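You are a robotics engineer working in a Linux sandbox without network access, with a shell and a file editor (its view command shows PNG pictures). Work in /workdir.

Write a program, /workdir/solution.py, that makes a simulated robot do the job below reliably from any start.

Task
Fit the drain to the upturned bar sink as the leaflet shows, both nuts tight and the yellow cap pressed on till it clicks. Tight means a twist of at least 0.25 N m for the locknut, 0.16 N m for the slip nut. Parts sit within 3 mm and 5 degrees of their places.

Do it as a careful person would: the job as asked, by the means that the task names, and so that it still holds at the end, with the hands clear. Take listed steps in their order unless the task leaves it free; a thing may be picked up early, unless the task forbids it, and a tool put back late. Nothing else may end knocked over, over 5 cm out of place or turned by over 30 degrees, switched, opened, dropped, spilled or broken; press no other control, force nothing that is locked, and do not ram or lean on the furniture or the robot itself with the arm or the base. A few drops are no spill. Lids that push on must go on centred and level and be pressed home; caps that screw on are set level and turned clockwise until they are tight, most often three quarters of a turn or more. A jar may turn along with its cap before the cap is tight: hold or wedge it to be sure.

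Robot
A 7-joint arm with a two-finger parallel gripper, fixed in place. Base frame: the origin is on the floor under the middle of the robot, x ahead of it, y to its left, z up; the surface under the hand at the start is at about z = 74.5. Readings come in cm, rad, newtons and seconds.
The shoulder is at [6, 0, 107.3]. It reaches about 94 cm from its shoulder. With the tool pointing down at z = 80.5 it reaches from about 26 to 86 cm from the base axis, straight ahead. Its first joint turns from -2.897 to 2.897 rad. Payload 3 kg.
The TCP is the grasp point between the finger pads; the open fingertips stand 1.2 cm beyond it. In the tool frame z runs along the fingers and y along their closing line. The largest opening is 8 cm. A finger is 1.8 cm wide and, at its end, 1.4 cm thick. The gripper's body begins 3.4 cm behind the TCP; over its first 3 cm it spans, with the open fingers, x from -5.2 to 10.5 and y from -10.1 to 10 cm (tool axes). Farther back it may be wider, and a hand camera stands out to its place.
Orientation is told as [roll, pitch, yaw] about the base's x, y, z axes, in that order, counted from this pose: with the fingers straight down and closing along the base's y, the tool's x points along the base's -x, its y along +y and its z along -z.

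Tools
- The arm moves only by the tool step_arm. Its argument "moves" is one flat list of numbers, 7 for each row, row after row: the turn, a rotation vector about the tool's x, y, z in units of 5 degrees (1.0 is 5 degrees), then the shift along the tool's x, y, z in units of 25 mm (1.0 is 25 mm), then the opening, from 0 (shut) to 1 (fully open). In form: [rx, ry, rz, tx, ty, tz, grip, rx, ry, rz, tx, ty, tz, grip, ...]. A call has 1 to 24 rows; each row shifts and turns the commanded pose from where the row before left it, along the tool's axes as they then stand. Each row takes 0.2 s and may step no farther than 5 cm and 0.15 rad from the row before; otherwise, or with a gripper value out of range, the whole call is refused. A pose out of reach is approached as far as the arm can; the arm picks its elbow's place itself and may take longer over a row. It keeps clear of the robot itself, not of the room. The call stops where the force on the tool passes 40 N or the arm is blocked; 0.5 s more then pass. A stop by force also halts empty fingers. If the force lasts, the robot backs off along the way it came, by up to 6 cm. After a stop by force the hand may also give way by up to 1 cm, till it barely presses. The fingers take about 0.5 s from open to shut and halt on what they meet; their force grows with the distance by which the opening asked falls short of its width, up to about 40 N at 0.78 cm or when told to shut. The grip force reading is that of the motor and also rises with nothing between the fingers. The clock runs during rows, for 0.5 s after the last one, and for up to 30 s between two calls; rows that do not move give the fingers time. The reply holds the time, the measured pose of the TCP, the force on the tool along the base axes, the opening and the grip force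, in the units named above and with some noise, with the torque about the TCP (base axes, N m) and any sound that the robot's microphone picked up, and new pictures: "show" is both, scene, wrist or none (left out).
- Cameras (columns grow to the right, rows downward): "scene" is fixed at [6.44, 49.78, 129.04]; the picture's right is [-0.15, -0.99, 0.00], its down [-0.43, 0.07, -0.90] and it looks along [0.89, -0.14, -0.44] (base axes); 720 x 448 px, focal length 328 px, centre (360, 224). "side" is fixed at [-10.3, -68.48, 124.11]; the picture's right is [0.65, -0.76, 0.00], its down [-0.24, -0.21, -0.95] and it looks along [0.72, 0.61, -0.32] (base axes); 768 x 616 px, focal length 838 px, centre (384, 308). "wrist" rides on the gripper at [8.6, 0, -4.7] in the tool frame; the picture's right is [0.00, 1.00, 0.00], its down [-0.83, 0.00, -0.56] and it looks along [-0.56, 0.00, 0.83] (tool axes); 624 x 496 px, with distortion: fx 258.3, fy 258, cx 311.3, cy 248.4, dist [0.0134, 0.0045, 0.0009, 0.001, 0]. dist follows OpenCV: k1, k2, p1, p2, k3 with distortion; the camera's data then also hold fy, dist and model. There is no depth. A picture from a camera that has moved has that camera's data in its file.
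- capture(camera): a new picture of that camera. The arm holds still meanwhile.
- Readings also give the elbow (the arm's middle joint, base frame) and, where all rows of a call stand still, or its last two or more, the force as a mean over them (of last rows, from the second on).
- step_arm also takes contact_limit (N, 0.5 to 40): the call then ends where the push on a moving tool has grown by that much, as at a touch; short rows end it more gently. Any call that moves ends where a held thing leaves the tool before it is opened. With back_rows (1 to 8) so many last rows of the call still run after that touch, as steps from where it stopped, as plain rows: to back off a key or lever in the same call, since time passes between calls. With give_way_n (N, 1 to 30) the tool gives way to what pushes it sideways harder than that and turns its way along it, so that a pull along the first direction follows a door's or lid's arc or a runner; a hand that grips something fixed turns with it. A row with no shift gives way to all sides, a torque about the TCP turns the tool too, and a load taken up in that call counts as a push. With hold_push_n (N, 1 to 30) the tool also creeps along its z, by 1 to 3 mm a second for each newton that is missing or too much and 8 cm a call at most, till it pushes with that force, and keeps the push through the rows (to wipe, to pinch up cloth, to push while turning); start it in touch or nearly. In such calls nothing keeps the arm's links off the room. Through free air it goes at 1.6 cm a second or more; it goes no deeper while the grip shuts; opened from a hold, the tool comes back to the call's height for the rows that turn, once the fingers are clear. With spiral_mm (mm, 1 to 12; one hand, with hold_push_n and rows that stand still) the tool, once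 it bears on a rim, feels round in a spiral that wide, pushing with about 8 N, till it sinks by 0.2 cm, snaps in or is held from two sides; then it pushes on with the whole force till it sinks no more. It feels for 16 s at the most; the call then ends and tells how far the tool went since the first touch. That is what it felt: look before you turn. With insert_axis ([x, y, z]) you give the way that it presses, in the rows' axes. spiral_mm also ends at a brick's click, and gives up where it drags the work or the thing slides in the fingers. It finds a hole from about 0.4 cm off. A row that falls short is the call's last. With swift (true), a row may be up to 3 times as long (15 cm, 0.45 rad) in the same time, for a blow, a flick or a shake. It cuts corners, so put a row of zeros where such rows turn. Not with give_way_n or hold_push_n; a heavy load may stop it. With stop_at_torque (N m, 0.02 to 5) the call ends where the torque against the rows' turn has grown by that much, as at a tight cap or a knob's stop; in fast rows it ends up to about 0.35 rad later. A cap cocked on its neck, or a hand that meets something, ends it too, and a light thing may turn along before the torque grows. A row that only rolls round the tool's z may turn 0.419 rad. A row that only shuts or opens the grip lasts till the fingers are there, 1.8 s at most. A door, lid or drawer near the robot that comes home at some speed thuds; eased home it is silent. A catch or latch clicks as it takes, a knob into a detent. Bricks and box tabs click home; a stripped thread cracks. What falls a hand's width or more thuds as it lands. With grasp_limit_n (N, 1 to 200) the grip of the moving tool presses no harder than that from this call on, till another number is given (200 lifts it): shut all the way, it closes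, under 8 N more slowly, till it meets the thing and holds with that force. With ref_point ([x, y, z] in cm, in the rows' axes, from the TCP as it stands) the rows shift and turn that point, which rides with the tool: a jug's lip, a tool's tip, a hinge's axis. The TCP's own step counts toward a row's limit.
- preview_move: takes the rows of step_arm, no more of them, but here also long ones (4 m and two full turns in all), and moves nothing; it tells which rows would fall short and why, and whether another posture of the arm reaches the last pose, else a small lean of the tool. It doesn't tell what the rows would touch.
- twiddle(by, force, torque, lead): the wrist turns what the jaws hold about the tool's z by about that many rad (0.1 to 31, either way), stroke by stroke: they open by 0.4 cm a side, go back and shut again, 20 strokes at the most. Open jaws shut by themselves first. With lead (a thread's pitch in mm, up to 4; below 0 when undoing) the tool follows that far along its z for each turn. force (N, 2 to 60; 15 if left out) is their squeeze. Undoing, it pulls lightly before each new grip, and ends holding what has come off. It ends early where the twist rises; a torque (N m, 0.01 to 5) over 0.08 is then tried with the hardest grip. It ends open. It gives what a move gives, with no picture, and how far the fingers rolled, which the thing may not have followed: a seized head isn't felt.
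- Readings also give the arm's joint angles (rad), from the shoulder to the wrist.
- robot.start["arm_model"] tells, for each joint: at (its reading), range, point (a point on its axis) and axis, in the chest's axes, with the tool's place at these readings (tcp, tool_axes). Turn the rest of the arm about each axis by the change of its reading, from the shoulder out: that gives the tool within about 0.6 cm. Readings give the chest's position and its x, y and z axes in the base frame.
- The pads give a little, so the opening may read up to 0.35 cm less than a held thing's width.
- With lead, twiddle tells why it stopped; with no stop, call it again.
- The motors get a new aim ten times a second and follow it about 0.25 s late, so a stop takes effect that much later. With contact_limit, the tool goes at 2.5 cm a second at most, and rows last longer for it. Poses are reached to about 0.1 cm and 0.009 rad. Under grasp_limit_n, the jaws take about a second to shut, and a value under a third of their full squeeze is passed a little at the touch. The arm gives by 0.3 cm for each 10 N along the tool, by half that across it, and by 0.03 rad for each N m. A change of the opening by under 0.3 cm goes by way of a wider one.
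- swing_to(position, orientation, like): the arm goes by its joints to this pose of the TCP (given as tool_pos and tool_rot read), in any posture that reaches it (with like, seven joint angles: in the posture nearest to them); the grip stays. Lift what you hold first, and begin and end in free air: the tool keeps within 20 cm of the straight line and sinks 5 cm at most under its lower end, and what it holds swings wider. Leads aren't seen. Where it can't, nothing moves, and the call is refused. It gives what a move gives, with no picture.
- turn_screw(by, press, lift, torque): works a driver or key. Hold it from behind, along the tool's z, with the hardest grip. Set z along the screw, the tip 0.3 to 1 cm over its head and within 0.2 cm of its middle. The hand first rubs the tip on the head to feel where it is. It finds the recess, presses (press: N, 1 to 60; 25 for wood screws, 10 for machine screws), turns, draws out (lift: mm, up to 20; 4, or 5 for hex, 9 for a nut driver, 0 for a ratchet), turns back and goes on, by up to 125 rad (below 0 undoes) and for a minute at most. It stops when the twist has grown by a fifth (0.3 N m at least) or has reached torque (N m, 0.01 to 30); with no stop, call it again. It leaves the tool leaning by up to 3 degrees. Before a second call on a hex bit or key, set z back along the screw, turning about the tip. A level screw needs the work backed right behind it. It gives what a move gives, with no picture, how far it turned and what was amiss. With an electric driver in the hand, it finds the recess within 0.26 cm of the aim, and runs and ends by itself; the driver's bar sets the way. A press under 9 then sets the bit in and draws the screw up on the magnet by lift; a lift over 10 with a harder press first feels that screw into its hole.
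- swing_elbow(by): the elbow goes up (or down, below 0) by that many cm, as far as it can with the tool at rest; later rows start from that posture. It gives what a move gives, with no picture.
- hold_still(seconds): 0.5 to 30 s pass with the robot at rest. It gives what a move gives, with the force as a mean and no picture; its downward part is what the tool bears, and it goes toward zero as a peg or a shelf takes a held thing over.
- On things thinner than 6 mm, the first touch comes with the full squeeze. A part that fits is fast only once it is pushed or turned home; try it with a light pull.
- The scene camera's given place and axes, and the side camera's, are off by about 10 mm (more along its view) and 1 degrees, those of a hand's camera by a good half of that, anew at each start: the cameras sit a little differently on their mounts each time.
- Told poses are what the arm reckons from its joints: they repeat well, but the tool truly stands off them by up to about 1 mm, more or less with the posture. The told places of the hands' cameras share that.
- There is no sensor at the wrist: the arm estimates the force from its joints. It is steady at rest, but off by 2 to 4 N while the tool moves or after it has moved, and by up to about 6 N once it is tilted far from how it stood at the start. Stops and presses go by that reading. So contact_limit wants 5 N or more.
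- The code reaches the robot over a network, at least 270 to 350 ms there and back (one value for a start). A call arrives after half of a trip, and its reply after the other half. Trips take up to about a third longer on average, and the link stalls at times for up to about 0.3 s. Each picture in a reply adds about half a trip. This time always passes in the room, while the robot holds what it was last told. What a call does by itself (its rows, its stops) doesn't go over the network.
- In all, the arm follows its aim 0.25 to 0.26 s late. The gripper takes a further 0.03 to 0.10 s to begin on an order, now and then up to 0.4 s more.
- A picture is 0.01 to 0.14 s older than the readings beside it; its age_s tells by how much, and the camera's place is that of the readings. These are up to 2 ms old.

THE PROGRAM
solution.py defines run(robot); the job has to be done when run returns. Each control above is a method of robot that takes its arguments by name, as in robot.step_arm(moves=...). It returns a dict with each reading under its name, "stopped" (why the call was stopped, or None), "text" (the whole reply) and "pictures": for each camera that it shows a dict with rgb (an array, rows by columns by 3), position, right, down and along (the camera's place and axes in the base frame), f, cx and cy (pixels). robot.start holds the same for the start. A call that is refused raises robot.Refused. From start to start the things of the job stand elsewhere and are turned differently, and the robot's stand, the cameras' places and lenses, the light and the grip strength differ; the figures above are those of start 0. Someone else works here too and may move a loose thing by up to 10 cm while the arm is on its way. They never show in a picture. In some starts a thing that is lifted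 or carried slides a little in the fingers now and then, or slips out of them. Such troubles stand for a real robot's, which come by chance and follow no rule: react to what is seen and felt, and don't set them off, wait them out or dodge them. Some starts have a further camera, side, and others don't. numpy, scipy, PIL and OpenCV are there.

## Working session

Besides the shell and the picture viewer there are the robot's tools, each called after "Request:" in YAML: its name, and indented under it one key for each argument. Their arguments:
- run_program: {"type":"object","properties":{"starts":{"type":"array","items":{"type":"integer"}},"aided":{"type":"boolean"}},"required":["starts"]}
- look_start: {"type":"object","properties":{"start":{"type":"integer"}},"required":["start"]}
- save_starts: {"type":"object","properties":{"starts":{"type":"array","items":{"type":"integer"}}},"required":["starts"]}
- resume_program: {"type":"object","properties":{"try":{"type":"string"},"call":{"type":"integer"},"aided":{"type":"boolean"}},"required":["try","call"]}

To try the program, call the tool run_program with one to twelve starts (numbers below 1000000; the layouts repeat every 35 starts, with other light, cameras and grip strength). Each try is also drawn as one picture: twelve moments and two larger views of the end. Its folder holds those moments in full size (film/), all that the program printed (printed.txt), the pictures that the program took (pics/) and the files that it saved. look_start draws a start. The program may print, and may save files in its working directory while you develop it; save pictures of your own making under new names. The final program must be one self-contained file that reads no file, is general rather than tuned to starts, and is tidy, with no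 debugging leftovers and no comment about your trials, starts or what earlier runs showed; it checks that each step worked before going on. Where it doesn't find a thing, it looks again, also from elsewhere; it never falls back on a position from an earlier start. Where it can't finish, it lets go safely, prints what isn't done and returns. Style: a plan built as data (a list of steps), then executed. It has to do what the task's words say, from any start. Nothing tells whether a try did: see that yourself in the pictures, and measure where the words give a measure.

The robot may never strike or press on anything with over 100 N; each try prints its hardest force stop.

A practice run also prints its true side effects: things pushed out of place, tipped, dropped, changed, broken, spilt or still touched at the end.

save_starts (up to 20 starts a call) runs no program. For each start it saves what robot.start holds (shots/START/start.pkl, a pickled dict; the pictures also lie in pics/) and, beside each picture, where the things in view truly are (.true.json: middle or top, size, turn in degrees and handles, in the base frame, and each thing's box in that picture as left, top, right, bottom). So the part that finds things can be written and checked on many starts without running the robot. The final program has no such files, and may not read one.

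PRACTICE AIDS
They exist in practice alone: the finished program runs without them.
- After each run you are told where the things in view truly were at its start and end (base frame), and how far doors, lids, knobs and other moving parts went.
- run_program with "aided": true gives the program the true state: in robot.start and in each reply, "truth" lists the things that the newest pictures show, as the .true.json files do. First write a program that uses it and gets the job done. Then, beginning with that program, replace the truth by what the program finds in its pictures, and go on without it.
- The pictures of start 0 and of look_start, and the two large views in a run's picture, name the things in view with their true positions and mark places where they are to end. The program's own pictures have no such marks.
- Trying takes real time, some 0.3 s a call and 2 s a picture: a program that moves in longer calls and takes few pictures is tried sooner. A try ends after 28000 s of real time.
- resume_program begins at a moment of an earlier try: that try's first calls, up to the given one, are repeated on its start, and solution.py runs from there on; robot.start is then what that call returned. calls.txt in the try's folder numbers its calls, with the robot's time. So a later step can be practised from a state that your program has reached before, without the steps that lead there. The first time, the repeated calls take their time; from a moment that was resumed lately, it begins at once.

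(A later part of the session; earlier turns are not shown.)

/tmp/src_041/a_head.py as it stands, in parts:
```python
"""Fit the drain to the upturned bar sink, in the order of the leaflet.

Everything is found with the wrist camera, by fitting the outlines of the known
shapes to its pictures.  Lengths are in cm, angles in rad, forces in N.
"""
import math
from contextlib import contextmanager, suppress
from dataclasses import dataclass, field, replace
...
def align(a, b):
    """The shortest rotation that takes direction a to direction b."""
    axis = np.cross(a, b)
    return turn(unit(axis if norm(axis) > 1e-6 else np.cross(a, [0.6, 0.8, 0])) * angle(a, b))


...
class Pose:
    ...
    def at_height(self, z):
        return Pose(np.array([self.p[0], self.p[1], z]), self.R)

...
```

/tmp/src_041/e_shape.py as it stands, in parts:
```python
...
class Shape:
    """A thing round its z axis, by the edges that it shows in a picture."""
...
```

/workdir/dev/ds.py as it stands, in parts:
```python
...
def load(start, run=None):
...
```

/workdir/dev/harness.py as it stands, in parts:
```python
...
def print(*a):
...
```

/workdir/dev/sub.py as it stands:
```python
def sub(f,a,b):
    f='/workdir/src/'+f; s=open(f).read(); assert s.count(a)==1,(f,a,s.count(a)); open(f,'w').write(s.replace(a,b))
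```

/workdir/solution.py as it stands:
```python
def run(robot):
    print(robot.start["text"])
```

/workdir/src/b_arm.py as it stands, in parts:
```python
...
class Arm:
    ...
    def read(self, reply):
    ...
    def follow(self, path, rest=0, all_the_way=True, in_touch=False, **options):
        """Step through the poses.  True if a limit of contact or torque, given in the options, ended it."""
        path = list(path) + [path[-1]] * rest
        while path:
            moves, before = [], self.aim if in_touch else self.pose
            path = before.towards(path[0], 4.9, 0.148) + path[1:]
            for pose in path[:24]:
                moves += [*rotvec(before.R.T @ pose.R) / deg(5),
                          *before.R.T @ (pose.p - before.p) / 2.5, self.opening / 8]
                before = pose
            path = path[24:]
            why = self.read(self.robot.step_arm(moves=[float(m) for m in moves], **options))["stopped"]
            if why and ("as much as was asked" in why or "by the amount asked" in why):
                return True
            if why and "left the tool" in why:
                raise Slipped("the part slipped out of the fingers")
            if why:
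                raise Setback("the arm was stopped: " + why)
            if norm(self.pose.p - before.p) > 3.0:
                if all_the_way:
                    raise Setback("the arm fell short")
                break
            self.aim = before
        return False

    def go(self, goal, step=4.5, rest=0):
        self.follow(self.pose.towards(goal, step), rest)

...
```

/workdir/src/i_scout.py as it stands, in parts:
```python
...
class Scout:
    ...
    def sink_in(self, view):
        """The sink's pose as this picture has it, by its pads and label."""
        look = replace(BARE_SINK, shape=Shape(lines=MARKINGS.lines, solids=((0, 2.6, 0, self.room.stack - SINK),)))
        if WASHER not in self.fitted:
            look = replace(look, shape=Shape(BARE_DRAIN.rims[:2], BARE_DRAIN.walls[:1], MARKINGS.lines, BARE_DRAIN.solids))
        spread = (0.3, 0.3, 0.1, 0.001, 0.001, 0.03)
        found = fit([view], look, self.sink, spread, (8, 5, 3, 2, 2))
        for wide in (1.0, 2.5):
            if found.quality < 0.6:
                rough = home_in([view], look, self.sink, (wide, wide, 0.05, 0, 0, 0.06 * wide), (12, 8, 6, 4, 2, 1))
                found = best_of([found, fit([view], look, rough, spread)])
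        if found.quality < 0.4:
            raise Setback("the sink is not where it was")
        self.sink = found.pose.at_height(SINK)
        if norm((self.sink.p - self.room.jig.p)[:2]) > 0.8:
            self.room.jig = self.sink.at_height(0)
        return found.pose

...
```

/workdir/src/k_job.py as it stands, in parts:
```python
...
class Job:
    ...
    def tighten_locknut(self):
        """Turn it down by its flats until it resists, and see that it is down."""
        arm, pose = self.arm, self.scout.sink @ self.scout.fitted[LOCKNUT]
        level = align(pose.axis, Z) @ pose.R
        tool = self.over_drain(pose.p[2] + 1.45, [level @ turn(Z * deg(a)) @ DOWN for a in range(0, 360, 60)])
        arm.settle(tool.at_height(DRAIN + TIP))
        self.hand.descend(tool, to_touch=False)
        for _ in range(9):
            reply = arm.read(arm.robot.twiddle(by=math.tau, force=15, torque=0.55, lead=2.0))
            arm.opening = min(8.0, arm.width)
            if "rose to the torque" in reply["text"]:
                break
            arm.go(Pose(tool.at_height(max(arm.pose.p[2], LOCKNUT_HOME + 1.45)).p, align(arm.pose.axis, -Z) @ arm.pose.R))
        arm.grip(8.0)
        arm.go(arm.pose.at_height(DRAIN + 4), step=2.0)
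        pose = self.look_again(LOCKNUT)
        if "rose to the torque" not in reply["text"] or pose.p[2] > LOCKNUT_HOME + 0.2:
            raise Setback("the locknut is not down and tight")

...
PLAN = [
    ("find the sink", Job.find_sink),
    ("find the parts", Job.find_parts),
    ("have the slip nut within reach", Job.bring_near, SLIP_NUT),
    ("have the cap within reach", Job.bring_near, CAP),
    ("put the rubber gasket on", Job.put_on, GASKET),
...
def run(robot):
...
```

Request:
resume_program:
  try: "runs/040_start50"
  call: 45
  aided: true

```text
start 50: the program ran to its end; ended at 136 s after 0 calls; force stops 1, the hardest at 40 N; side effects: drain gasket is still touched; picture: runs/044_start50/film.png
truly, at the start (base frame, cm): rubber gasket middle [59.5, 12.0, 76.6], turned -90.0 degrees; friction ring middle [69.0, 12.0, 76.6], turned -90.0 degrees; flanged washer middle [66.5, -23.5, 76.3], turned 1.0 degrees; tailpiece middle [49.1, -26.7, 78.7], turned 45.0 degrees; locknut middle [70.8, 21.0, 76.2], turned 167.0 degrees; slip nut middle [75.4, -28.9, 76.6], turned -12.0 degrees; test cap middle [70.5, -40.3, 75.3], turned 33.0 degrees
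truly, at the end (base frame, cm): rubber gasket middle [59.5, 11.9, 76.7], turned -89.0 degrees; friction ring middle [69.0, 12.0, 76.6], turned -90.0 degrees; flanged washer middle [66.5, -23.5, 76.3], turned 1.0 degrees; tailpiece middle [49.1, -26.7, 78.7], turned 45.0 degrees; locknut middle [70.8, 21.0, 76.2], turned 167.0 degrees; slip nut middle [75.4, -28.9, 76.6], turned -12.0 degrees; test cap middle [70.5, -40.3, 75.3], turned 33.0 degrees; sink jig board middle [67.0, -7.0, 75.7], turned -90.0 degrees; bar sink middle [67.0, -7.0, 82.9], turned -90.0 degrees; drain leaflet middle [95.2, 26.7, 87.8], turned -91.0 degrees
time: 135.9
tool_pos: [61.33, 13.67, 77.98]
tool_rot: [0.0, 0.004, 2.355]
ft_force: [0.6, -0.1, 0.5]
mean force: [-0.47, -0.22, 3.23]
wrist_torque: [-0.02, -0.1, -0.03]
width: 0.64
grasp_force: 0.2
joint angles: [0.305, 0.567, -0.058, 2.121, 0.063, 0.452, -2.154]
elbow: [29.01, 6.81, 129.5]
joints allow a turn about the tool's z of: [4.887, -2.269]
chest position: [-0.0, -0.01, 107.29]
chest axes: [[1.0, 0.0, 0.0001], [0.0, 1.0, 0.0], [-0.0001, 0.0, 1.0]]
stops so far: 1, the hardest at 40 N
stopped in row 1: the force on the tool passed its limit at 40 N (the readings are from after the stop); the commanded pose is now the measured one
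```

Request:
resume_program:
  try: "runs/035_start71"
  call: 69
  aided: true

```text
start 71: the program ran to its end; ended at 165 s after 0 calls; force stops 1, the hardest at 40 N; side effects: drain jig is still touched; drain gasket is still touched; picture: runs/045_start71/film.png
truly, at the start (base frame, cm): rubber gasket middle [33.6, 57.6, 76.6], turned -45.0 degrees; friction ring middle [40.3, 64.3, 76.6], turned -45.0 degrees; flanged washer middle [63.6, 19.6, 76.3], turned -101.0 degrees; tailpiece middle [81.2, 25.0, 76.2], turned -139.0 degrees; locknut middle [24.9, 72.4, 75.0], turned -176.0 degrees; slip nut middle [45.1, 32.0, 75.4], turned -36.0 degrees; test cap middle [72.9, 47.2, 76.5], turned -88.0 degrees
truly, at the end (base frame, cm): rubber gasket middle [33.6, 57.6, 76.6], turned -45.0 degrees; friction ring middle [40.3, 64.4, 76.6], turned -45.0 degrees; flanged washer middle [63.6, 19.6, 76.3], turned -101.0 degrees; tailpiece middle [81.2, 25.0, 76.2], turned -139.0 degrees; locknut middle [24.9, 72.4, 75.0], turned -176.0 degrees; slip nut middle [45.1, 32.0, 75.4], turned -36.0 degrees; test cap middle [65.0, 33.9, 76.5], turned -88.0 degrees; sink jig board middle [52.3, 49.5, 75.7], turned -45.0 degrees; bar sink middle [52.3, 49.5, 82.9], turned -45.0 degrees; drain leaflet middle [49.7, 91.5, 87.8], turned -42.0 degrees; cabinet floor panel middle [50.6, 47.7, 41.6], turned -45.0 degrees; legs jig board middle [50.6, 47.7, 41.6], turned -45.0 degrees
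time: 164.7
tool_pos: [33.65, 60.12, 77.85]
tool_rot: [0.0, 0.0, 3.14]
ft_force: [0.5, -0.7, 1.4]
mean force: [-1.03, -1.46, 3.25]
wrist_torque: [0.03, 0.02, 0.08]
width: 0.63
grasp_force: 0.1
joint angles: [0.918, 0.784, 0.237, 1.73, -0.276, 0.66, -1.833]
elbow: [21.41, 23.41, 124.0]
joints allow a turn about the tool's z of: [4.538, -2.094]
chest position: [0.01, 0.0, 107.28]
chest axes: [[1.0, 0.0, 0.0], [0.0, 1.0, 0.0], [0.0, 0.0, 1.0]]
stops so far: 1, the hardest at 40 N
stopped in row 1: the force on the tool passed its limit at 40 N (the readings are from after the stop); the commanded pose is now the measured one
```

```bash
cd /workdir; dev/build final; awk 'length>120{print FILENAME": "FNR": "length}' src/*.py; python3 -m pyflakes solution.py 2>&1 | head; python3 - <<'E'
import ast,re,collections
s=open('solution.py').read(); t=ast.parse(s)
names=[]
for n in ast.walk(t):
    if isinstance(n,(ast.FunctionDef,ast.ClassDef)): names.append(n.name)
    if isinstance(n,ast.Assign):
        for x in n.targets:
            for y in ast.walk(x):
                if isinstance(y,ast.Name): names.append(y.id)
                if isinstance(y,ast.Attribute): names.append(y.attr)
    if isinstance(n,ast.AnnAssign): names.append(n.target.id)
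    if isinstance(n,ast.arg): names.append(n.arg)
print([n for n in set(names) if len(re.findall(r'\b'+n+r'\b',s))<2])
# unused args / locals
for f in ast.walk(t):
    if isinstance(f,ast.FunctionDef):
        loads={n.id for n in ast.walk(f) if isinstance(n,ast.Name) and isinstance(n.ctx,ast.Load)}
        stores={n.id for n in ast.walk(f) if isinstance(n,ast.Name) and isinstance(n.ctx,ast.Store)}|{a.arg for a in f.args.args}
        u=stores-loads-{'_','self'}
        if u: print(f.name,u)
print(len(s.splitlines()))
E
grep -n "#" solution.py | cut -c1-150 | grep -v "# -----" | wc -l; grep -c "" solution.py; grep -n -B1 -A1 "# ------" solution.py | head -60
```

```text
1894 solution.py
src/i_scout.py: 58: 123
src/k_job.py: 193: 122
python3.13: No module named pyflakes
['__matmul__', '__call__', '__add__', 'run']
1894
50
1894
48-
49:# ---------------------------------------------------------------- geometry
50-
--
124-
125:# ---------------------------------------------------------------- the arm
126-
--
281-
282:# ---------------------------------------------------------------- what the hand must keep clear of
283-
--
373-
374:# ---------------------------------------------------------------- pictures
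375-
--
471-
472:# ---------------------------------------------------------------- shapes and how they look
473-
--
614-
615:# ---------------------------------------------------------------- the things of the job
616-
--
724-
725:# ---------------------------------------------------------------- finding things in pictures
726-
--
918-
919:# ---------------------------------------------------------------- moving about and looking
920-
--
1204-
1205:# ---------------------------------------------------------------- taking and laying down
1206-
--
1521-
1522:# ---------------------------------------------------------------- the job
1523-
```

```bash
cd /workdir/dev; cat build; python3 - <<'E'
from sub import sub
import glob,re
sub('i_scout.py','''            look = replace(look, shape=Shape(BARE_DRAIN.rims[:2], BARE_DRAIN.walls[:1], MARKINGS.lines, BARE_DRAIN.solids))
''','''            bare = Shape(BARE_DRAIN.rims[:2], BARE_DRAIN.walls[:1], MARKINGS.lines, BARE_DRAIN.solids)
            look = replace(look, shape=bare)
''')
sub('k_job.py','''            arm.go(Pose(tool.at_height(max(arm.pose.p[2], LOCKNUT_HOME + 1.45)).p, align(arm.pose.axis, -Z) @ arm.pose.R))
''','''            middle = tool.at_height(max(arm.pose.p[2], LOCKNUT_HOME + 1.45)).p
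            arm.go(Pose(middle, align(arm.pose.axis, -Z) @ arm.pose.R))
''')
sub('a_head.py','''"""Fit the drain to the upturned bar sink, in the order of the leaflet.

Everything is found with the wrist camera, by fitting the outlines of the known
shapes to its pictures.  Lengths are in cm, angles in rad, forces in N.
"""''','''"""Fit the drain to the upturned bar sink, in the order of the leaflet.

PLAN, at the end, lists the steps, and run() carries them out.  Each step checks its
result; after a setback the hand draws back, looks again and repeats the step.
Everything is found with the wrist camera, by fitting the outlines of the known
shapes to its pictures.  Lengths are in cm, angles in rad, forces in N.
"""''')
sub('b_arm.py','''        """Step through the poses.  True if a limit of contact or torque, given in the options, ended it."""''',
'''        """Step through the poses, from the measured pose or, in touch, from the commanded one.
        True if a contact limit, given in the options, ended it."""''')
sub('b_arm.py','''if why and ("as much as was asked" in why or "by the amount asked" in why):''','''if why and "as much as was asked" in why:''')
for f in sorted(glob.glob('../src/*.py')):
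    s=open(f).read().strip('\n')+'\n'
    if not f.endswith('a_head.py'): s='\n\n'+s
    s=re.sub(r'\n+(# -{20,})',r'\n\n\n\1',s) if not s.startswith('\n\n# ---') else '\n\n'+re.sub(r'(?<=\S)\n+(# -{20,})',r'\n\n\n\1',s[2:])
    open(f,'w').write(s)
E
cd ..; grep -h "by the amount asked\|as much as was asked" -r runs/0[0-2]*/out.txt 2>/dev/null | sed -E 's/.*(stopped[^;]*).*/\1/' | sed -E 's/[0-9.]+/N/g' | sort | uniq -c | sort -rn | head -5; dev/build final; head -20 solution.py; grep -n -B3 "# ------" solution.py | head -50
```

```text
#!/bin/bash
# dev/build [final|extra files]: concatenate src into solution.py, with the harness unless "final"
cd /workdir; if [ "$1" = final ]; then cat src/*.py > solution.py; else cat src/*.py dev/harness.py "$@" > solution.py; fi; python3 -m py_compile solution.py && wc -l solution.py; rm -rf __pycache__
      6 stopped in row N: the force on the tool changed by as much as was asked
1899 solution.py
"""Fit the drain to the upturned bar sink, in the order of the leaflet.

PLAN, at the end, lists the steps, and run() carries them out.  Each step checks its
result; after a setback the hand draws back, looks again and repeats the step.
Everything is found with the wrist camera, by fitting the outlines of the known
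shapes to its pictures.  Lengths are in cm, angles in rad, forces in N.
"""
import math
from contextlib import contextmanager, suppress
from dataclasses import dataclass, field, replace

import cv2
import numpy as np
from scipy.optimize import least_squares
from scipy.spatial.transform import Rotation

X, Y, Z = np.eye(3)
DOWN = np.diag([-1.0, 1.0, -1.0])        # the tool's axes with the fingers straight down
deg = math.radians

48-    """The job cannot be finished."""
49-
50-
51:# ---------------------------------------------------------------- geometry
--
124-                for k in range(1, n + 1)]
125-
126-
127:# ---------------------------------------------------------------- the arm
--
282-        self.nudge(rest=rest, grasp_limit_n=force)
283-
284-
285:# ---------------------------------------------------------------- what the hand must keep clear of
--
374-        return (ray[..., 2] > self.ground(ray[..., :2]) - 1.5).all(0)
375-
376-
377:# ---------------------------------------------------------------- pictures
--
472-        return self.maps[slack]
473-
474-
475:# ---------------------------------------------------------------- shapes and how they look
--
615-    return x, clear * (np.abs(offset - jacobian @ step) < 1.0)
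616-
617-
618:# ---------------------------------------------------------------- the things of the job
--
725-SLIP_NUT_HOME = DRAIN - 1.1
726-
727-
728:# ---------------------------------------------------------------- finding things in pictures
--
919-    return Fit(scene(rough + x)[0][1], found.mean(), float((found - 0.45).sum()))
920-
921-
922:# ---------------------------------------------------------------- moving about and looking
--
1206-        return pose
1207-
1208-
1209:# ---------------------------------------------------------------- taking and laying down
--
1523-        arm.grip(8.0, rest=0)
1524-
1525-
1526:# ---------------------------------------------------------------- the job
```

```bash
cd /workdir; grep -h "amount asked" -r runs/*/out.txt runs/*/printed.txt 2>/dev/null | sed -E 's/.*(stopped in[^;]*).*/\1/' | sed -E 's/[0-9.]+/N/g' | cut -c1-200 | sort | uniq -c | sort -rn | head -5; dev/build; W=200 dev/mk $(seq 0 34) | cut -c1-170
```

```text
    117 stopped in row N: the torque grew by the amount asked
1999 solution.py
0  . | 573s pics 61 noik 0 cpu 15
1  cap/36 laid [ -2. -20.] t0 gasks gask fric lock wash tail/-60 laid [-18. -28.] t12 tail slip cap | 637s pics 69 noik 0 cpu 18
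2  slip/12n laid [ -8. -22.] t0 . | 609s pics 65 noik 0 cpu 16
3  slip/60 laid [-18. -16.] t12 . | 623s pics 65 noik 0 cpu 16
4  slip/24 laid [ -2. -18.] t0 gasks gask frics lock wash tail slip cap | 587s pics 65 noik 0 cpu 15
5  cap/12 laid [ -2. -26.] t0 . | 603s pics 65 noik 0 cpu 15
6  slip/42 laid [-20. -28.] t0 gasks gask fric lock wash/12 laid [-20. -14.] t0 wash tail slip cap | 644s pics 69 noik 0 cpu 18
7  gasks gask fric lock wash/12 laid [ -6. -18.] t0 wash tail slip cap | 627s pics 65 noik 0 cpu 17
8  slide [  9. -18.] tail/36 laid [-10. -26.] t0 slip/48 laid [-18. -18.] t12 cap/-12 laid [ -4. -18.] t0 . | 758s pics 77 noik 0 cpu 56
9  cap/12 laid [ -8. -18.] t0 . | 602s pics 65 noik 0 cpu 15
10  . | 559s pics 61 noik 0 cpu 15
11  . | 544s pics 61 noik 0 cpu 14
12  gasks gask fric lock wash/12 laid [-10. -18.] t0 wash tail slip cap | 606s pics 65 noik 0 cpu 16
13  gasks gask fric lock wash/12 laid [-18. -22.] t0 wash tail slip cap | 582s pics 65 noik 0 cpu 17
14  cap/12 laid [ -0. -22.] t0 . | 581s pics 65 noik 0 cpu 16
15  . | 552s pics 61 noik 0 cpu 14
16  cap/12 laid [ -0. -26.] t0 gasks gask fric/24 laid [-18.  20.] t0 frics lock wash tail slip cap | 618s pics 69 noik 0 cpu 16
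17  . | 545s pics 61 noik 0 cpu 14
18  slip/12 laid [-18. -16.] t0 cap/12 laid [  6. -20.] t0 gasks gask fric lock/12 laid [-4. 26.] t0 lock wash tail slip cap | 665s pics 73 noik 0 cpu 21
19  tail laid [-18. -28.] t0 slip/12 laid [  2. -26.] t0 gasks gask fric lock wash/-12 laid [-20.  -4.] t0 wash tail slip cap | 701s pics 75 noik 0 cpu 24
20  cap/60n laid [ -4. -20.] t12 gasks gask fric lock/12 laid [-20.  28.] t0 lock wash tail slip cap | 649s pics 69 noik 0 cpu 17
21  . | 568s pics 61 noik 0 cpu 15
22  . | 585s pics 61 noik 0 cpu 16
23  cap laid [  2. -20.] t0 . | 601s pics 65 noik 0 cpu 17
24  cap/24 laid [ -2. -26.] t0 . | 609s pics 65 noik 0 cpu 15
25  cap laid [ -0. -18.] t0 gasks gask fric lock wash/-12 laid [-20.  -4.] t0 wash tail slip cap | 632s pics 69 noik 0 cpu 18
26  . | 579s pics 61 noik 0 cpu 15
27  slip laid [ -6. -18.] t0 . | 602s pics 65 noik 0 cpu 16
28  . | 592s pics 61 noik 0 cpu 15
29  cap/12 laid [-18. -16.] t0 . | 566s pics 65 noik 0 cpu 15
30  slip/12 laid [ -8. -18.] t0 gasks gask fric lock wash/24 laid [-18. -28.] t0 wash tail/72 laid [-18. -24.] t0 tail slip cap | 680s pics 73 noik 0 cpu 18
31  gasks gask fric lock wash/12 laid [-20.  14.] t0 wash tail/60 laid [-18. -16.] t0 tail slip cap | 629s pics 69 noik 0 cpu 18
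32  . | 542s pics 61 noik 0 cpu 15
33  gasks gask fric lock wash tail/12 laid [ -2. -22.] t0 tail slip cap | 587s pics 65 noik 0 cpu 16
34  . | 545s pics 61 noik 0 cpu 15
```

Request:
run_program:
  starts: [700,701,702,703,704,705,706,707,708]
  aided: true

```text
start 700: the program ran to its end; ended at 1032 s after 424 calls; force stops 0; side effects: none; picture: runs/046_start700/film.png
truly, at the start (base frame, cm): rubber gasket middle [59.5, 12.0, 76.6], turned -90.0 degrees; friction ring middle [69.0, 12.0, 76.6], turned -90.0 degrees; flanged washer middle [67.6, -35.8, 76.3], turned 137.0 degrees; tailpiece middle [75.2, -37.3, 79.9], turned 100.0 degrees; locknut middle [46.9, 5.1, 75.0], turned -107.0 degrees; slip nut middle [50.3, -21.1, 75.4], turned -10.0 degrees; test cap middle [59.3, -37.2, 76.5], turned 70.0 degrees
truly, at the end (base frame, cm): rubber gasket middle [66.9, -6.9, 86.6], turned -94.0 degrees; friction ring middle [67.0, -6.9, 86.9], turned -92.0 degrees; flanged washer middle [67.0, -6.9, 90.5], turned 135.0 degrees; tailpiece middle [67.0, -6.9, 94.4], turned 130.0 degrees; locknut middle [67.0, -7.0, 87.5], turned -115.0 degrees; slip nut middle [67.0, -7.0, 89.9], turned -10.0 degrees; test cap middle [67.0, -6.9, 98.2], turned 69.0 degrees; bar sink middle [67.0, -7.0, 82.9], turned -93.0 degrees; sink jig board middle [67.0, -7.0, 75.7], turned -90.0 degrees

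start 701: the program ran to its end; ended at 1086 s after 472 calls; force stops 0; side effects: none; picture: runs/046_start701/film.png
truly, at the start (base frame, cm): rubber gasket middle [33.6, 57.6, 76.6], turned -45.0 degrees; friction ring middle [40.3, 64.3, 76.6], turned -45.0 degrees; flanged washer middle [63.6, 19.6, 76.3], turned -101.0 degrees; tailpiece middle [81.2, 25.0, 76.2], turned -139.0 degrees; locknut middle [24.9, 72.4, 75.0], turned -176.0 degrees; slip nut middle [45.1, 32.0, 75.4], turned -36.0 degrees; test cap middle [72.9, 47.2, 76.5], turned -88.0 degrees
truly, at the end (base frame, cm): rubber gasket middle [52.4, 49.2, 86.6], turned -48.0 degrees; friction ring middle [52.3, 49.3, 86.9], turned -50.0 degrees; flanged washer middle [52.4, 49.3, 90.5], turned -101.0 degrees; tailpiece middle [52.4, 49.3, 94.4], turned -104.0 degrees; locknut middle [52.4, 49.3, 87.5], turned 170.0 degrees; slip nut middle [52.4, 49.3, 89.9], turned -36.0 degrees; test cap middle [52.4, 49.3, 98.2], turned -86.0 degrees; bar sink middle [52.4, 49.3, 82.9], turned -48.0 degrees
truly, parts that move: blue mailer left front ear turns from 90 (shut) to 0 (open) degrees: -0 at the start, -0 to -0 on the way, -0 at the end; blue mailer front wall turns from 90 (shut) to 0 (open) degrees: 0 at the start, 0 to 0 on the way, 0 at the end

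start 702: the program ran to its end; ended at 1036 s after 458 calls; force stops 0; side effects: none; picture: runs/046_start702/film.png
truly, at the start (base frame, cm): rubber gasket middle [37.1, 61.2, 76.6], turned -45.0 degrees; friction ring middle [43.8, 67.9, 76.6], turned -45.0 degrees; flanged washer middle [71.6, 42.6, 76.3], turned -10.0 degrees; tailpiece middle [75.2, 35.8, 79.9], turned -45.0 degrees; locknut middle [30.1, 51.8, 75.0], turned 38.0 degrees; slip nut middle [82.9, 31.0, 75.4], turned 138.0 degrees; test cap middle [73.2, 21.6, 75.3], turned 140.0 degrees
truly, at the end (base frame, cm): rubber gasket middle [55.9, 53.1, 86.6], turned -49.0 degrees; flanged washer middle [55.9, 53.0, 90.5], turned -11.0 degrees; tailpiece middle [55.9, 53.0, 94.4], turned -46.0 degrees; locknut middle [55.8, 53.0, 87.5], turned 34.0 degrees; slip nut middle [55.8, 53.0, 89.9], turned 138.0 degrees; test cap middle [55.9, 53.0, 98.2], turned 139.0 degrees; bar sink middle [55.8, 53.0, 82.9], turned -48.0 degrees
truly, parts that move: blue mailer front wall turns from 90 (shut) to 0 (open) degrees: 0 at the start, 0 to 0 on the way, 0 at the end

start 703: the program ran to its end; ended at 1122 s after 481 calls; force stops 0; side effects: none; picture: runs/046_start703/film.png
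truly, at the start (base frame, cm): rubber gasket middle [33.6, 57.6, 76.6], turned -45.0 degrees; friction ring middle [40.3, 64.3, 76.6], turned -45.0 degrees; flanged washer middle [64.1, 36.3, 76.3], turned 137.0 degrees; tailpiece middle [59.2, 19.6, 78.7], turned 25.0 degrees; locknut middle [28.9, 70.2, 76.2], turned 41.0 degrees; slip nut middle [81.4, 40.9, 76.2], turned 107.0 degrees; test cap middle [69.1, 27.9, 76.5], turned 93.0 degrees
truly, at the end (base frame, cm): rubber gasket middle [52.4, 49.5, 86.6], turned -48.0 degrees; friction ring middle [52.4, 49.5, 86.9], turned -48.0 degrees; flanged washer middle [52.3, 49.4, 90.5], turned 137.0 degrees; tailpiece middle [52.4, 49.4, 94.4], turned 25.0 degrees; locknut middle [52.3, 49.4, 87.5], turned 33.0 degrees; slip nut middle [52.3, 49.4, 89.9], turned 177.0 degrees; test cap middle [52.3, 49.4, 98.3], turned 98.0 degrees; bar sink middle [52.3, 49.4, 82.9], turned -48.0 degrees

start 704: the program ran to its end; ended at 1078 s after 484 calls; force stops 0; side effects: none; picture: runs/046_start704/film.png
truly, at the start (base frame, cm): rubber gasket middle [59.5, 22.0, 76.6], turned -90.0 degrees; friction ring middle [69.0, 22.0, 76.6], turned -90.0 degrees; flanged washer middle [74.7, -20.2, 76.3], turned 165.0 degrees; tailpiece middle [68.3, -30.3, 78.7], turned 147.0 degrees; locknut middle [76.7, 23.5, 76.2], turned -1.0 degrees; slip nut middle [78.8, -28.0, 76.4], turned 165.0 degrees; test cap middle [60.5, -27.0, 76.5], turned 24.0 degrees; bar sink middle [67.0, 3.0, 82.9], turned -90.0 degrees
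truly, at the end (base frame, cm): rubber gasket middle [67.0, 2.9, 86.6], turned -93.0 degrees; friction ring middle [67.1, 3.0, 86.9], turned -89.0 degrees; tailpiece middle [67.1, 2.9, 94.4], turned 147.0 degrees; locknut middle [67.0, 2.9, 87.5], turned -11.0 degrees; slip nut middle [67.0, 2.9, 89.9], turned -126.0 degrees; test cap middle [67.0, 2.9, 98.3], turned 25.0 degrees; bar sink middle [67.0, 2.9, 82.9], turned -93.0 degrees; sink jig board middle [67.0, 2.9, 75.7], turned -90.0 degrees
Setback (put the rubber gasket on): the fingers met something on their way down

start 705: the program ran to its end; ended at 1002 s after 456 calls; force stops 0; side effects: none; picture: runs/046_start705/film.png
truly, at the start (base frame, cm): rubber gasket middle [64.5, 27.0, 76.6], turned -90.0 degrees; friction ring middle [74.0, 27.0, 76.6], turned -90.0 degrees; flanged washer middle [81.4, -15.4, 76.3], turned 165.0 degrees; tailpiece middle [58.7, -25.0, 78.7], turned -125.0 degrees; locknut middle [74.5, 38.0, 76.2], turned -106.0 degrees; slip nut middle [54.3, 5.5, 75.4], turned 11.0 degrees; test cap middle [78.8, -23.7, 76.2], turned -131.0 degrees
truly, at the end (base frame, cm): rubber gasket middle [71.9, 7.9, 86.6], turned -96.0 degrees; friction ring middle [71.9, 7.8, 86.9], turned -93.0 degrees; tailpiece middle [72.0, 7.9, 94.4], turned -127.0 degrees; locknut middle [71.9, 7.9, 87.5], turned -117.0 degrees; slip nut middle [71.9, 7.9, 89.9], turned 6.0 degrees; test cap middle [72.0, 7.9, 98.2], turned -96.0 degrees; bar sink middle [71.9, 7.9, 82.9], turned -93.0 degrees
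truly, parts that move: blue mailer front wall turns from 90 (shut) to 0 (open) degrees: 0 at the start, 0 to 0 on the way, 0 at the end

start 706: the program ran to its end; ended at 1389 s after 640 calls; force stops 0; side effects: none; picture: runs/046_start706/film.png
truly, at the start (base frame, cm): rubber gasket middle [37.1, 61.2, 76.6], turned -45.0 degrees; friction ring middle [43.8, 67.9, 76.6], turned -45.0 degrees; flanged washer middle [56.9, 32.1, 76.0], turned -114.0 degrees; tailpiece middle [62.3, 28.6, 79.9], turned 148.0 degrees; locknut middle [26.8, 44.1, 75.0], turned -113.0 degrees; slip nut middle [86.8, 37.0, 76.0], turned 38.0 degrees; test cap middle [78.6, 27.2, 75.3], turned 122.0 degrees; bar sink middle [55.9, 53.0, 82.9], turned -45.0 degrees
truly, at the end (base frame, cm): rubber gasket middle [55.9, 53.0, 86.6], turned -52.0 degrees; friction ring middle [55.9, 52.9, 86.9], turned -48.0 degrees; flanged washer middle [55.9, 53.0, 90.5], turned -122.0 degrees; tailpiece middle [55.9, 53.0, 94.4], turned 147.0 degrees; locknut middle [55.9, 52.9, 87.5], turned -132.0 degrees; slip nut middle [55.9, 52.9, 89.9], turned -107.0 degrees; test cap middle [55.9, 53.0, 98.2], turned 122.0 degrees; bar sink middle [55.9, 52.9, 82.9], turned -48.0 degrees
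truly, parts that move: blue mailer front wall turns from 90 (shut) to 0 (open) degrees: 0 at the start, 0 to 0 on the way, 0 at the end; blue mailer right front ear turns from 90 (shut) to 0 (open) degrees: -0 at the start, -0 to -0 on the way, -0 at the end
Setback (have the slip nut within reach): the slip nut is no longer where it was seen
Setback (have the slip nut within reach): the part slipped out of the fingers

start 707: the program ran to its end; ended at 1087 s after 477 calls; force stops 0; side effects: none; picture: runs/046_start707/film.png
truly, at the start (base frame, cm): rubber gasket middle [37.1, 61.2, 76.6], turned -45.0 degrees; friction ring middle [43.8, 67.9, 76.6], turned -45.0 degrees; flanged washer middle [84.1, 26.8, 75.1], turned 85.0 degrees; tailpiece middle [51.3, 35.3, 78.7], turned -60.0 degrees; locknut middle [28.6, 67.7, 76.2], turned -167.0 degrees; slip nut middle [65.6, 21.9, 76.1], turned -112.0 degrees; test cap middle [70.3, 26.9, 76.5], turned 31.0 degrees; bar sink middle [55.9, 53.0, 82.9], turned -45.0 degrees
truly, at the end (base frame, cm): rubber gasket middle [55.8, 53.1, 86.6], turned -51.0 degrees; friction ring middle [55.8, 53.0, 86.9], turned -48.0 degrees; flanged washer middle [55.9, 53.0, 90.5], turned 24.0 degrees; tailpiece middle [55.9, 53.0, 94.4], turned -62.0 degrees; locknut middle [55.8, 53.0, 87.5], turned -174.0 degrees; slip nut middle [55.8, 53.0, 89.9], turned -112.0 degrees; test cap middle [55.9, 53.0, 98.3], turned 31.0 degrees; bar sink middle [55.8, 53.0, 82.9], turned -48.0 degrees
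truly, parts that move: blue mailer left front ear turns from 90 (shut) to 0 (open) degrees: -0 at the start, -0 to -0 on the way, -0 at the end; blue mailer right front ear turns from 90 (shut) to 0 (open) degrees: -0 at the start, -0 to -0 on the way, -0 at the end

start 708: the program ran to its end; ended at 1265 s after 570 calls; force stops 0; side effects: none; picture: runs/046_start708/film.png
truly, at the start (base frame, cm): rubber gasket middle [37.1, 61.2, 76.6], turned -45.0 degrees; friction ring middle [43.8, 67.9, 76.6], turned -45.0 degrees; flanged washer middle [76.9, 32.7, 76.3], turned 62.0 degrees; tailpiece middle [85.0, 41.3, 79.9], turned -172.0 degrees; locknut middle [32.8, 72.7, 76.2], turned 145.0 degrees; slip nut middle [76.9, 50.8, 76.6], turned 38.0 degrees; test cap middle [65.3, 40.3, 76.5], turned 145.0 degrees
truly, at the end (base frame, cm): rubber gasket middle [56.1, 53.1, 86.6], turned -48.0 degrees; friction ring middle [56.1, 53.1, 86.9], turned -48.0 degrees; flanged washer middle [56.0, 53.0, 90.5], turned 62.0 degrees; tailpiece middle [56.1, 53.0, 94.4], turned -157.0 degrees; locknut middle [56.0, 53.1, 87.5], turned 139.0 degrees; slip nut middle [56.0, 53.1, 89.9], turned 38.0 degrees; test cap middle [56.1, 53.0, 98.2], turned 145.0 degrees; bar sink middle [56.0, 53.1, 82.9], turned -47.0 degrees
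truly, parts that move: blue mailer right front ear turns from 90 (shut) to 0 (open) degrees: -0 at the start, -0 to -0 on the way, -0 at the end; blue mailer left front ear turns from 90 (shut) to 0 (open) degrees: -0 at the start, -0 to -0 on the way, -0 at the end
```

```bash
cd /workdir; dev/brief runs/046_start*; for f in runs/046_start*; do echo $f; grep -h "twists\|swing" $f/out.txt | cut -c1-125 | tail -4; done
```

```text
046_start700 fin.sink:16 fin.part:13 put.rubb:48 put.fric:33 put.lock:32 tig.lock:23 put.flan:32 sta.tail:29 put.slip:30 tig.slip:121 put.cap:28 pre.clic:18 tak.clea:1 END sim 1032 s, cpu 115 s, pics 69
046_start701 fin.sink:16 fin.part:12 hav.cap:22 put.rubb:52 put.fric:30 put.lock:29 tig.lock:21 put.flan:33 sta.tail:52(tail/72 tail) put.slip:26 tig.slip:126 put.cap:34 pre.clic:18 tak.clea:1 END sim 1086 s, cpu 135 s, pics 77
046_start702 fin.sink:16 fin.part:12 hav.slip:22 put.rubb:50 put.fric:28 put.lock:31 tig.lock:23 put.flan:30 sta.tail:29 put.slip:26 tig.slip:143 put.cap:28 pre.clic:19 tak.clea:1 END sim 1036 s, cpu 116 s, pics 73
046_start703 fin.sink:16 fin.part:12 hav.slip:25 put.rubb:73(gask/0.0s gask/0.0s gask/0.0) put.fric:32 put.lock:39 tig.lock:23 put.flan:27 sta.tail:28 put.slip:26 tig.slip:133 put.cap:33 pre.clic:13 tak.clea:1 END sim 1122 s, cpu 147 s, pics 77
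046_start704 fin.sink:18 fin.part:13 hav.slip:26 put.rubb:71(gask/0.0s gask/0.0 !the_fingers_met_something_on gask/0.0) put.fric:34 put.lock:32 tig.lock:24 put.flan:25 sta.tail:28 put.slip:35 tig.slip:135 put.cap:29 pre.clic:13 tak.clea:1 END sim 1078 s, cpu 121 s, pics 77
046_start705 fin.sink:16 fin.part:12 hav.cap:24 put.rubb:53 put.fric:30 put.lock:28 tig.lock:23 put.flan:29 sta.tail:32 put.slip:32 tig.slip:131 put.cap:30 pre.clic:15 tak.clea:1 END sim 1002 s, cpu 132 s, pics 73
046_start706 fin.sink:16 fin.part:12 hav.slip:47(nut/42 !the_slip_nut_is_no_longer_wh ? nut/30 !the_part_slipped_out_of_the_) put.rubb:54 put.fric:33 put.lock:32 tig.lock:22 put.flan:80(tail wash/24 wash) sta.tail:32 put.slip:117(? nut/156 ? nut/156 nut/-72 nut) tig.slip:140 put.cap:32 pre.clic:22 tak.clea:1 END sim 1389 s, cpu 191 s, pics 110
046_start707 fin.sink:16 fin.part:12 put.rubb:52 hav.gask:19 put.fric:33 put.lock:32 tig.lock:19 put.flan:50(wash/12 wash) sta.tail:28 put.slip:33 tig.slip:135 put.cap:32 pre.clic:15 tak.clea:1 END sim 1087 s, cpu 119 s, pics 76
046_start708 fin.sink:16 fin.part:12 hav.slip:49(? nut/-12) hav.cap:25 put.rubb:55 hav.gask:19 put.fric:30 put.lock:34 tig.lock:23 put.flan:31 sta.tail:56(tail/36 tail) put.slip:31 tig.slip:139 put.cap:34 pre.clic:15 tak.clea:1 END sim 1264 s, cpu 157 s, pics 89
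runs/046_start700
[333] twists mean -0.23 [-0.27, -0.32, -0.29, -0.4, -0.21, -0.56, -0.18, -0.21, -0.42, 0.0, -0.01, 0.12] grip 0.0
[348] twists mean -0.19 [-0.49, -0.44, -0.23, -0.3, -0.23, -0.1, -0.35, -0.17, -0.08, -0.15, 0.13, 0.14] grip 22.9
[363] twists mean -0.10 [-0.31, -0.39, -0.25, -0.34, -0.44, -0.29, -0.17, -0.11, 0.0, 0.1, 0.53, 0.52] grip 25.0
[369] twists mean 0.14 [0.17, 0.11] grip 24.3
runs/046_start701
[370] twists mean 0.21 [0.14, 0.06, 0.14, 0.07, 0.39, 0.31, 0.32, 0.22, 0.41, 0.11, 0.18, 0.17] grip 0.0
[386] twists mean 0.25 [0.17, 0.02, 0.12, 0.37, 0.29, 0.22, 0.17, 0.32, 0.35, 0.28, 0.32, 0.36] grip 24.9
[401] twists mean 0.24 [0.01, 0.1, 0.06, 0.21, 0.28, 0.3, 0.17, 0.22, 0.29, 0.33, 0.49, 0.44] grip 24.2
[411] twists mean 0.52 [0.44, 0.44, 0.5, 0.47, 0.34, 0.75, 0.72] grip 24.3
runs/046_start702
[376]   . swing [56.11, 52.63, 90.41] F [0.8, 3.1, -0.7] Tz 0.3 w 6.64 out of reach, approached as far as the arm can: row 1
[388] twists mean 0.27 [0.25, 0.46, 0.34, -0.07, 0.36, 0.29, 0.18, 0.41, 0.25, 0.24] grip 24.1
[391]   . swing [56.15, 52.81, 90.42] F [1.2, 1.7, -2.7] Tz 0.16 w 6.64 out of reach, approached as far as the arm can: row 1
[402] twists mean 0.53 [0.91, 0.53, 0.39, 0.34, 0.47, 0.42, 0.35, 0.82, 0.5] grip 26.4
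runs/046_start703
[383] twists mean -0.23 [-0.42, -0.61, -0.57, -0.35, -0.33, -0.21, -0.2, -0.08, -0.08, 0.05, 0.07, -0.04] grip 0.0
[398] twists mean -0.27 [-0.32, -0.53, -0.52, -0.5, -0.2, -0.27, -0.05, -0.23, -0.16, -0.1, -0.25, -0.11] grip 22.5
[414] twists mean -0.12 [-0.36, -0.16, -0.25, -0.58, -0.51, -0.36, -0.28, -0.15, 0.07, 0.44, 0.34, 0.37] grip 22.4
[426] twists mean -0.07 [-0.15, -0.24, -0.68, -0.16, -0.14, -0.25, 0.2, 0.45, 0.32] grip 24.5
runs/046_start704
[399] twists mean -0.15 [-0.35, -0.42, -0.35, -0.23, -0.26, -0.13, -0.1, -0.04, 0.05, 0.04, -0.05, 0.03] grip 23.4
[414] twists mean -0.01 [-0.13, -0.17, -0.14, -0.17, -0.19, -0.18, -0.02, 0.16, 0.15, 0.18, 0.09, 0.28] grip 22.8
[429] twists mean 0.20 [0.04, 0.19, 0.14, 0.32, 0.06, 0.34, 0.12, 0.21, -0.02, 0.44, 0.3, 0.32] grip 23.1
[433] twists mean -0.06 [-0.06] grip 22.4
runs/046_start705
[371] twists mean -0.06 [-0.13, -0.08, -0.16, -0.16, -0.02, 0.02, 0.01, -0.28, -0.05, -0.12, 0.1, 0.16] grip 21.6
[386] twists mean -0.07 [-0.08, -0.07, -0.26, -0.37, -0.26, -0.03, -0.18, -0.01, 0.02, 0.0, 0.12, 0.26] grip 22.0
[389]   . swing [71.93, 7.38, 90.36] F [-0.7, -1.4, 1.1] Tz -0.1 w 6.58 out of reach, approached as far as the arm can: row 1
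[402] twists mean 0.14 [0.23, -0.03, 0.2, 0.25, 0.05, -0.09, 0.19, 0.04, -0.06, 0.12, 0.61] grip 22.2
runs/046_start706
[548] twists mean 0.14 [0.24, 0.34, 0.2, 0.15, 0.06, 0.12, 0.02, 0.1, 0.1, 0.2, 0.02] grip 23.1
[562] twists mean 0.11 [0.11, 0.15, 0.14, 0.04, 0.02, 0.09, 0.18, 0.16, 0.08, -0.06, 0.25] grip 20.6
[565]   . swing [56.17, 52.46, 90.41] F [-1.5, 0.6, -2.2] Tz 0.25 w 6.59 out of reach, approached as far as the arm can: row 
[577] twists mean 0.46 [0.43, 0.48, 0.46, 0.32, 0.58, 0.34, 0.57, 0.36, 0.44, 0.61] grip 20.9
runs/046_start707
[388]   . swing [56.12, 52.6, 90.49] F [-1.5, 0.7, -0.5] Tz -0.04 w 6.54 out of reach, approached as far as the arm can: row 
[400] twists mean -0.18 [-0.1, -0.08, -0.21, -0.24, -0.27, -0.39, -0.21, -0.05, -0.21, -0.08] grip 22.1
[413] twists mean -0.10 [-0.12, -0.33, -0.14, -0.13, -0.23, -0.15, -0.1, -0.08, 0.06, 0.24] grip 22.5
[421] twists mean 0.23 [0.1, 0.34, 0.35, -0.03, 0.38] grip 21.4
runs/046_start708
[488] twists mean -0.75 [-1.03, -0.87, -0.9, -0.79, -0.75, -0.74, -0.77, -0.55, -0.61, -0.47] grip 25.5
[502] twists mean -0.60 [-0.62, -0.75, -0.78, -0.88, -0.77, -0.63, -0.39, -0.5, -0.42, -0.22] grip 26.4
[505]   . swing [56.3, 52.7, 90.42] F [-6.7, -3.2, 1.3] Tz -0.7 w 6.61 out of reach, approached as far as the arm can: row 1
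[512] twists mean -0.59 [-0.71, -0.7, -0.49, -0.34, -0.69] grip 25.6
```

```bash
cd /workdir; W=170 dev/sec 046_start706 "find the parts" "have the slip nut within" all | head -50; W=170 dev/sec 046_start704 "have the cap" "put the rubber" all | head -24
```

```text
[28] ## Done: find the parts
[32] inspect slip nut q 0.74 [86.8, 36.97, 76.02] tilt 16.0 ERR [0.0, -0.03, 0.02] truetilt 16
[32] take slip nut [86.15, 36.74, 77.1] slant 42 shallow False open 7.0 tooltilt 34
[34]   . [83.47, 35.88, 81.25] F [1.0, -0.4, -1.0] Tz 0.02 w 7.01
[35] ## Setback (have the slip nut within reach): the slip nut is no longer where it was seen
[57] ## Done: have the cap within reach
[63] inspect rubber gasket q 0.83 [59.51, 21.97, 76.65] tilt 0.8 ERR [0.01, -0.03, 0.05] truetilt 0
[63] take rubber gasket [61.33, 23.78, 77.82] slant 0.0 shallow True open 1.4 tooltilt 1
[65]   . [61.2, 23.79, 82.77] F [-0.3, -3.0, 1.0] Tz 0.13 w 1.39
[71] recheck q 0.85 [61.38, 23.79, 77.81]
[72]   . [61.47, 23.68, 77.93] F [0.1, -2.7, 1.3] Tz -0.08 w 1.39 TOUCH
[74]   . [61.39, 23.74, 77.91] F [-1.7, -4.3, 4.2] Tz 0.01 w 0.58
[77] let go rubber gasket foot [56.81, 24.68, 76.47]
[78]   . [58.75, 26.38, 77.81] F [-1.5, -1.7, 1.9] Tz 0.2 w 1.6
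[81]   . [58.67, 26.39, 82.8] F [-0.8, -2.5, 0.8] Tz 0.07 w 8.01
[85] inspect rubber gasket q 0.87 [56.86, 24.54, 76.38] tilt 10.8 ERR [-0.04, 0.04, -0.02] truetilt 11
[85] take rubber gasket [59.03, 25.89, 77.08] slant 0.0 shallow False open 1.4 tooltilt 11
[87]   . [58.33, 26.49, 81.97] F [-1.2, -2.4, 1.7] Tz -0.07 w 1.34
[89] recheck q 0.83 [59.04, 25.85, 77.09]
[90]   . [58.98, 25.92, 77.66] F [-1.7, -3.6, 2.4] Tz 0.04 w 1.36 TOUCH
[91]   . [59.02, 25.94, 77.66] F [-1.3, -2.4, 1.6] Tz 0.05 w 1.34 TOUCH
[92]   . [59.01, 25.93, 77.65] F [-0.8, -3.2, 1.6] Tz 0.06 w 1.36 TOUCH
[92] ## Setback (put the rubber gasket on): the fingers met something on their way down
```

```bash
cd /workdir; cat > dev/nut.py <<'E'
import pickle,sys,re
for d in sys.argv[1:]:
    try: L=pickle.load(open(d+'/log.pkl','rb'))
    except Exception: continue
    txt=open(d+'/out.txt').read()
    def at(title):
        m=re.findall(r'\[(\d+)\] ## Done: '+title,txt)
        if not m: return None
        v=[x for x in L if x['call']<=int(m[-1])][-1]; return {t['name']:t for t in v['truth']}
    a,b=at('put the slip nut on'),at('tighten the slip nut'); c,e=at('put the locknut on'),at('tighten the locknut')
    if not(a and b): continue
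    w=lambda x:(x+180)%360-180
    rel=lambda T,n:T[n]['yaw']-T['bar sink']['yaw']
    print(d[5:],'slip: z',a['slip nut']['centre'][2],b['slip nut']['centre'][2],'turn mod 360 (vs sink)',w(rel(b,'slip nut')-rel(a,'slip nut')),'| lock: z',c['locknut']['centre'][2],e['locknut']['centre'][2],w(rel(e,'locknut')-rel(c,'locknut')), '| sink',a['bar sink']['yaw'],b['bar sink']['yaw'], 'strokes',len(re.findall(r'w 4\.[678]',txt[txt.rfind('Done: put the slip nut'):])))
E
python3 dev/nut.py runs/04[016]_start*
```

```text
040_start43 slip: z 90.6 89.9 turn mod 360 (vs sink) 1.0 | lock: z 88.4 87.5 -10.0 | sink -47.0 -48.0 strokes 19
040_start50 slip: z 90.6 89.9 turn mod 360 (vs sink) 0.0 | lock: z 88.4 87.5 -9.0 | sink -93.0 -94.0 strokes 16
040_start52 slip: z 90.6 89.9 turn mod 360 (vs sink) 0.0 | lock: z 88.4 87.5 -7.0 | sink -93.0 -93.0 strokes 16
040_start54 slip: z 90.6 89.9 turn mod 360 (vs sink) 0.0 | lock: z 88.4 87.5 -7.0 | sink -48.0 -49.0 strokes 16
040_start56 slip: z 90.6 89.9 turn mod 360 (vs sink) -1.0 | lock: z 88.4 87.5 -9.0 | sink -93.0 -93.0 strokes 16
040_start57 slip: z 90.6 89.9 turn mod 360 (vs sink) 0.0 | lock: z 88.4 87.5 -7.0 | sink -48.0 -48.0 strokes 16
040_start58 slip: z 90.6 89.9 turn mod 360 (vs sink) 0.0 | lock: z 88.4 87.5 -9.0 | sink -93.0 -93.0 strokes 16
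040_start59 slip: z 90.6 89.9 turn mod 360 (vs sink) 1.0 | lock: z 88.4 87.5 -7.0 | sink -47.0 -48.0 strokes 19
041_start61 slip: z 90.6 89.9 turn mod 360 (vs sink) 1.0 | lock: z 88.4 87.5 -7.0 | sink -92.0 -95.0 strokes 21
041_start62 slip: z 90.6 89.9 turn mod 360 (vs sink) 0.0 | lock: z 88.4 87.5 -7.0 | sink -93.0 -93.0 strokes 16
041_start63 slip: z 90.6 89.9 turn mod 360 (vs sink) 0.0 | lock: z 88.4 87.5 -6.0 | sink -93.0 -93.0 strokes 17
041_start64 slip: z 90.6 89.9 turn mod 360 (vs sink) 0.0 | lock: z 88.4 87.5 -7.0 | sink -93.0 -93.0 strokes 16
041_start66 slip: z 90.6 89.9 turn mod 360 (vs sink) -1.0 | lock: z 88.4 87.5 -6.0 | sink -93.0 -94.0 strokes 17
041_start67 slip: z 90.6 89.9 turn mod 360 (vs sink) -1.0 | lock: z 88.4 87.5 -9.0 | sink -93.0 -93.0 strokes 16
041_start69 slip: z 90.6 89.9 turn mod 360 (vs sink) 0.0 | lock: z 88.4 87.5 -7.0 | sink -93.0 -94.0 strokes 21
046_start700 slip: z 90.6 89.9 turn mod 360 (vs sink) 0.0 | lock: z 88.4 87.5 -7.0 | sink -93.0 -93.0 strokes 16
046_start701 slip: z 90.6 89.9 turn mod 360 (vs sink) 0.0 | lock: z 88.4 87.5 -7.0 | sink -48.0 -48.0 strokes 16
046_start702 slip: z 90.6 89.9 turn mod 360 (vs sink) 0.0 | lock: z 88.4 87.5 -8.0 | sink -48.0 -48.0 strokes 19
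046_start703 slip: z 90.6 89.9 turn mod 360 (vs sink) 0.0 | lock: z 88.4 87.5 -9.0 | sink -48.0 -48.0 strokes 16
046_start704 slip: z 90.6 89.9 turn mod 360 (vs sink) 0.0 | lock: z 88.4 87.5 -8.0 | sink -93.0 -93.0 strokes 17
046_start705 slip: z 90.6 89.9 turn mod 360 (vs sink) 0.0 | lock: z 88.4 87.5 -9.0 | sink -93.0 -93.0 strokes 16
046_start706 slip: z 90.6 89.9 turn mod 360 (vs sink) 0.0 | lock: z 88.4 87.5 -9.0 | sink -48.0 -48.0 strokes 17
046_start707 slip: z 90.6 89.9 turn mod 360 (vs sink) 0.0 | lock: z 88.4 87.5 -6.0 | sink -48.0 -48.0 strokes 19
046_start708 slip: z 90.6 89.9 turn mod 360 (vs sink) 0.0 | lock: z 88.4 87.5 -9.0 | sink -47.0 -47.0 strokes 19
```

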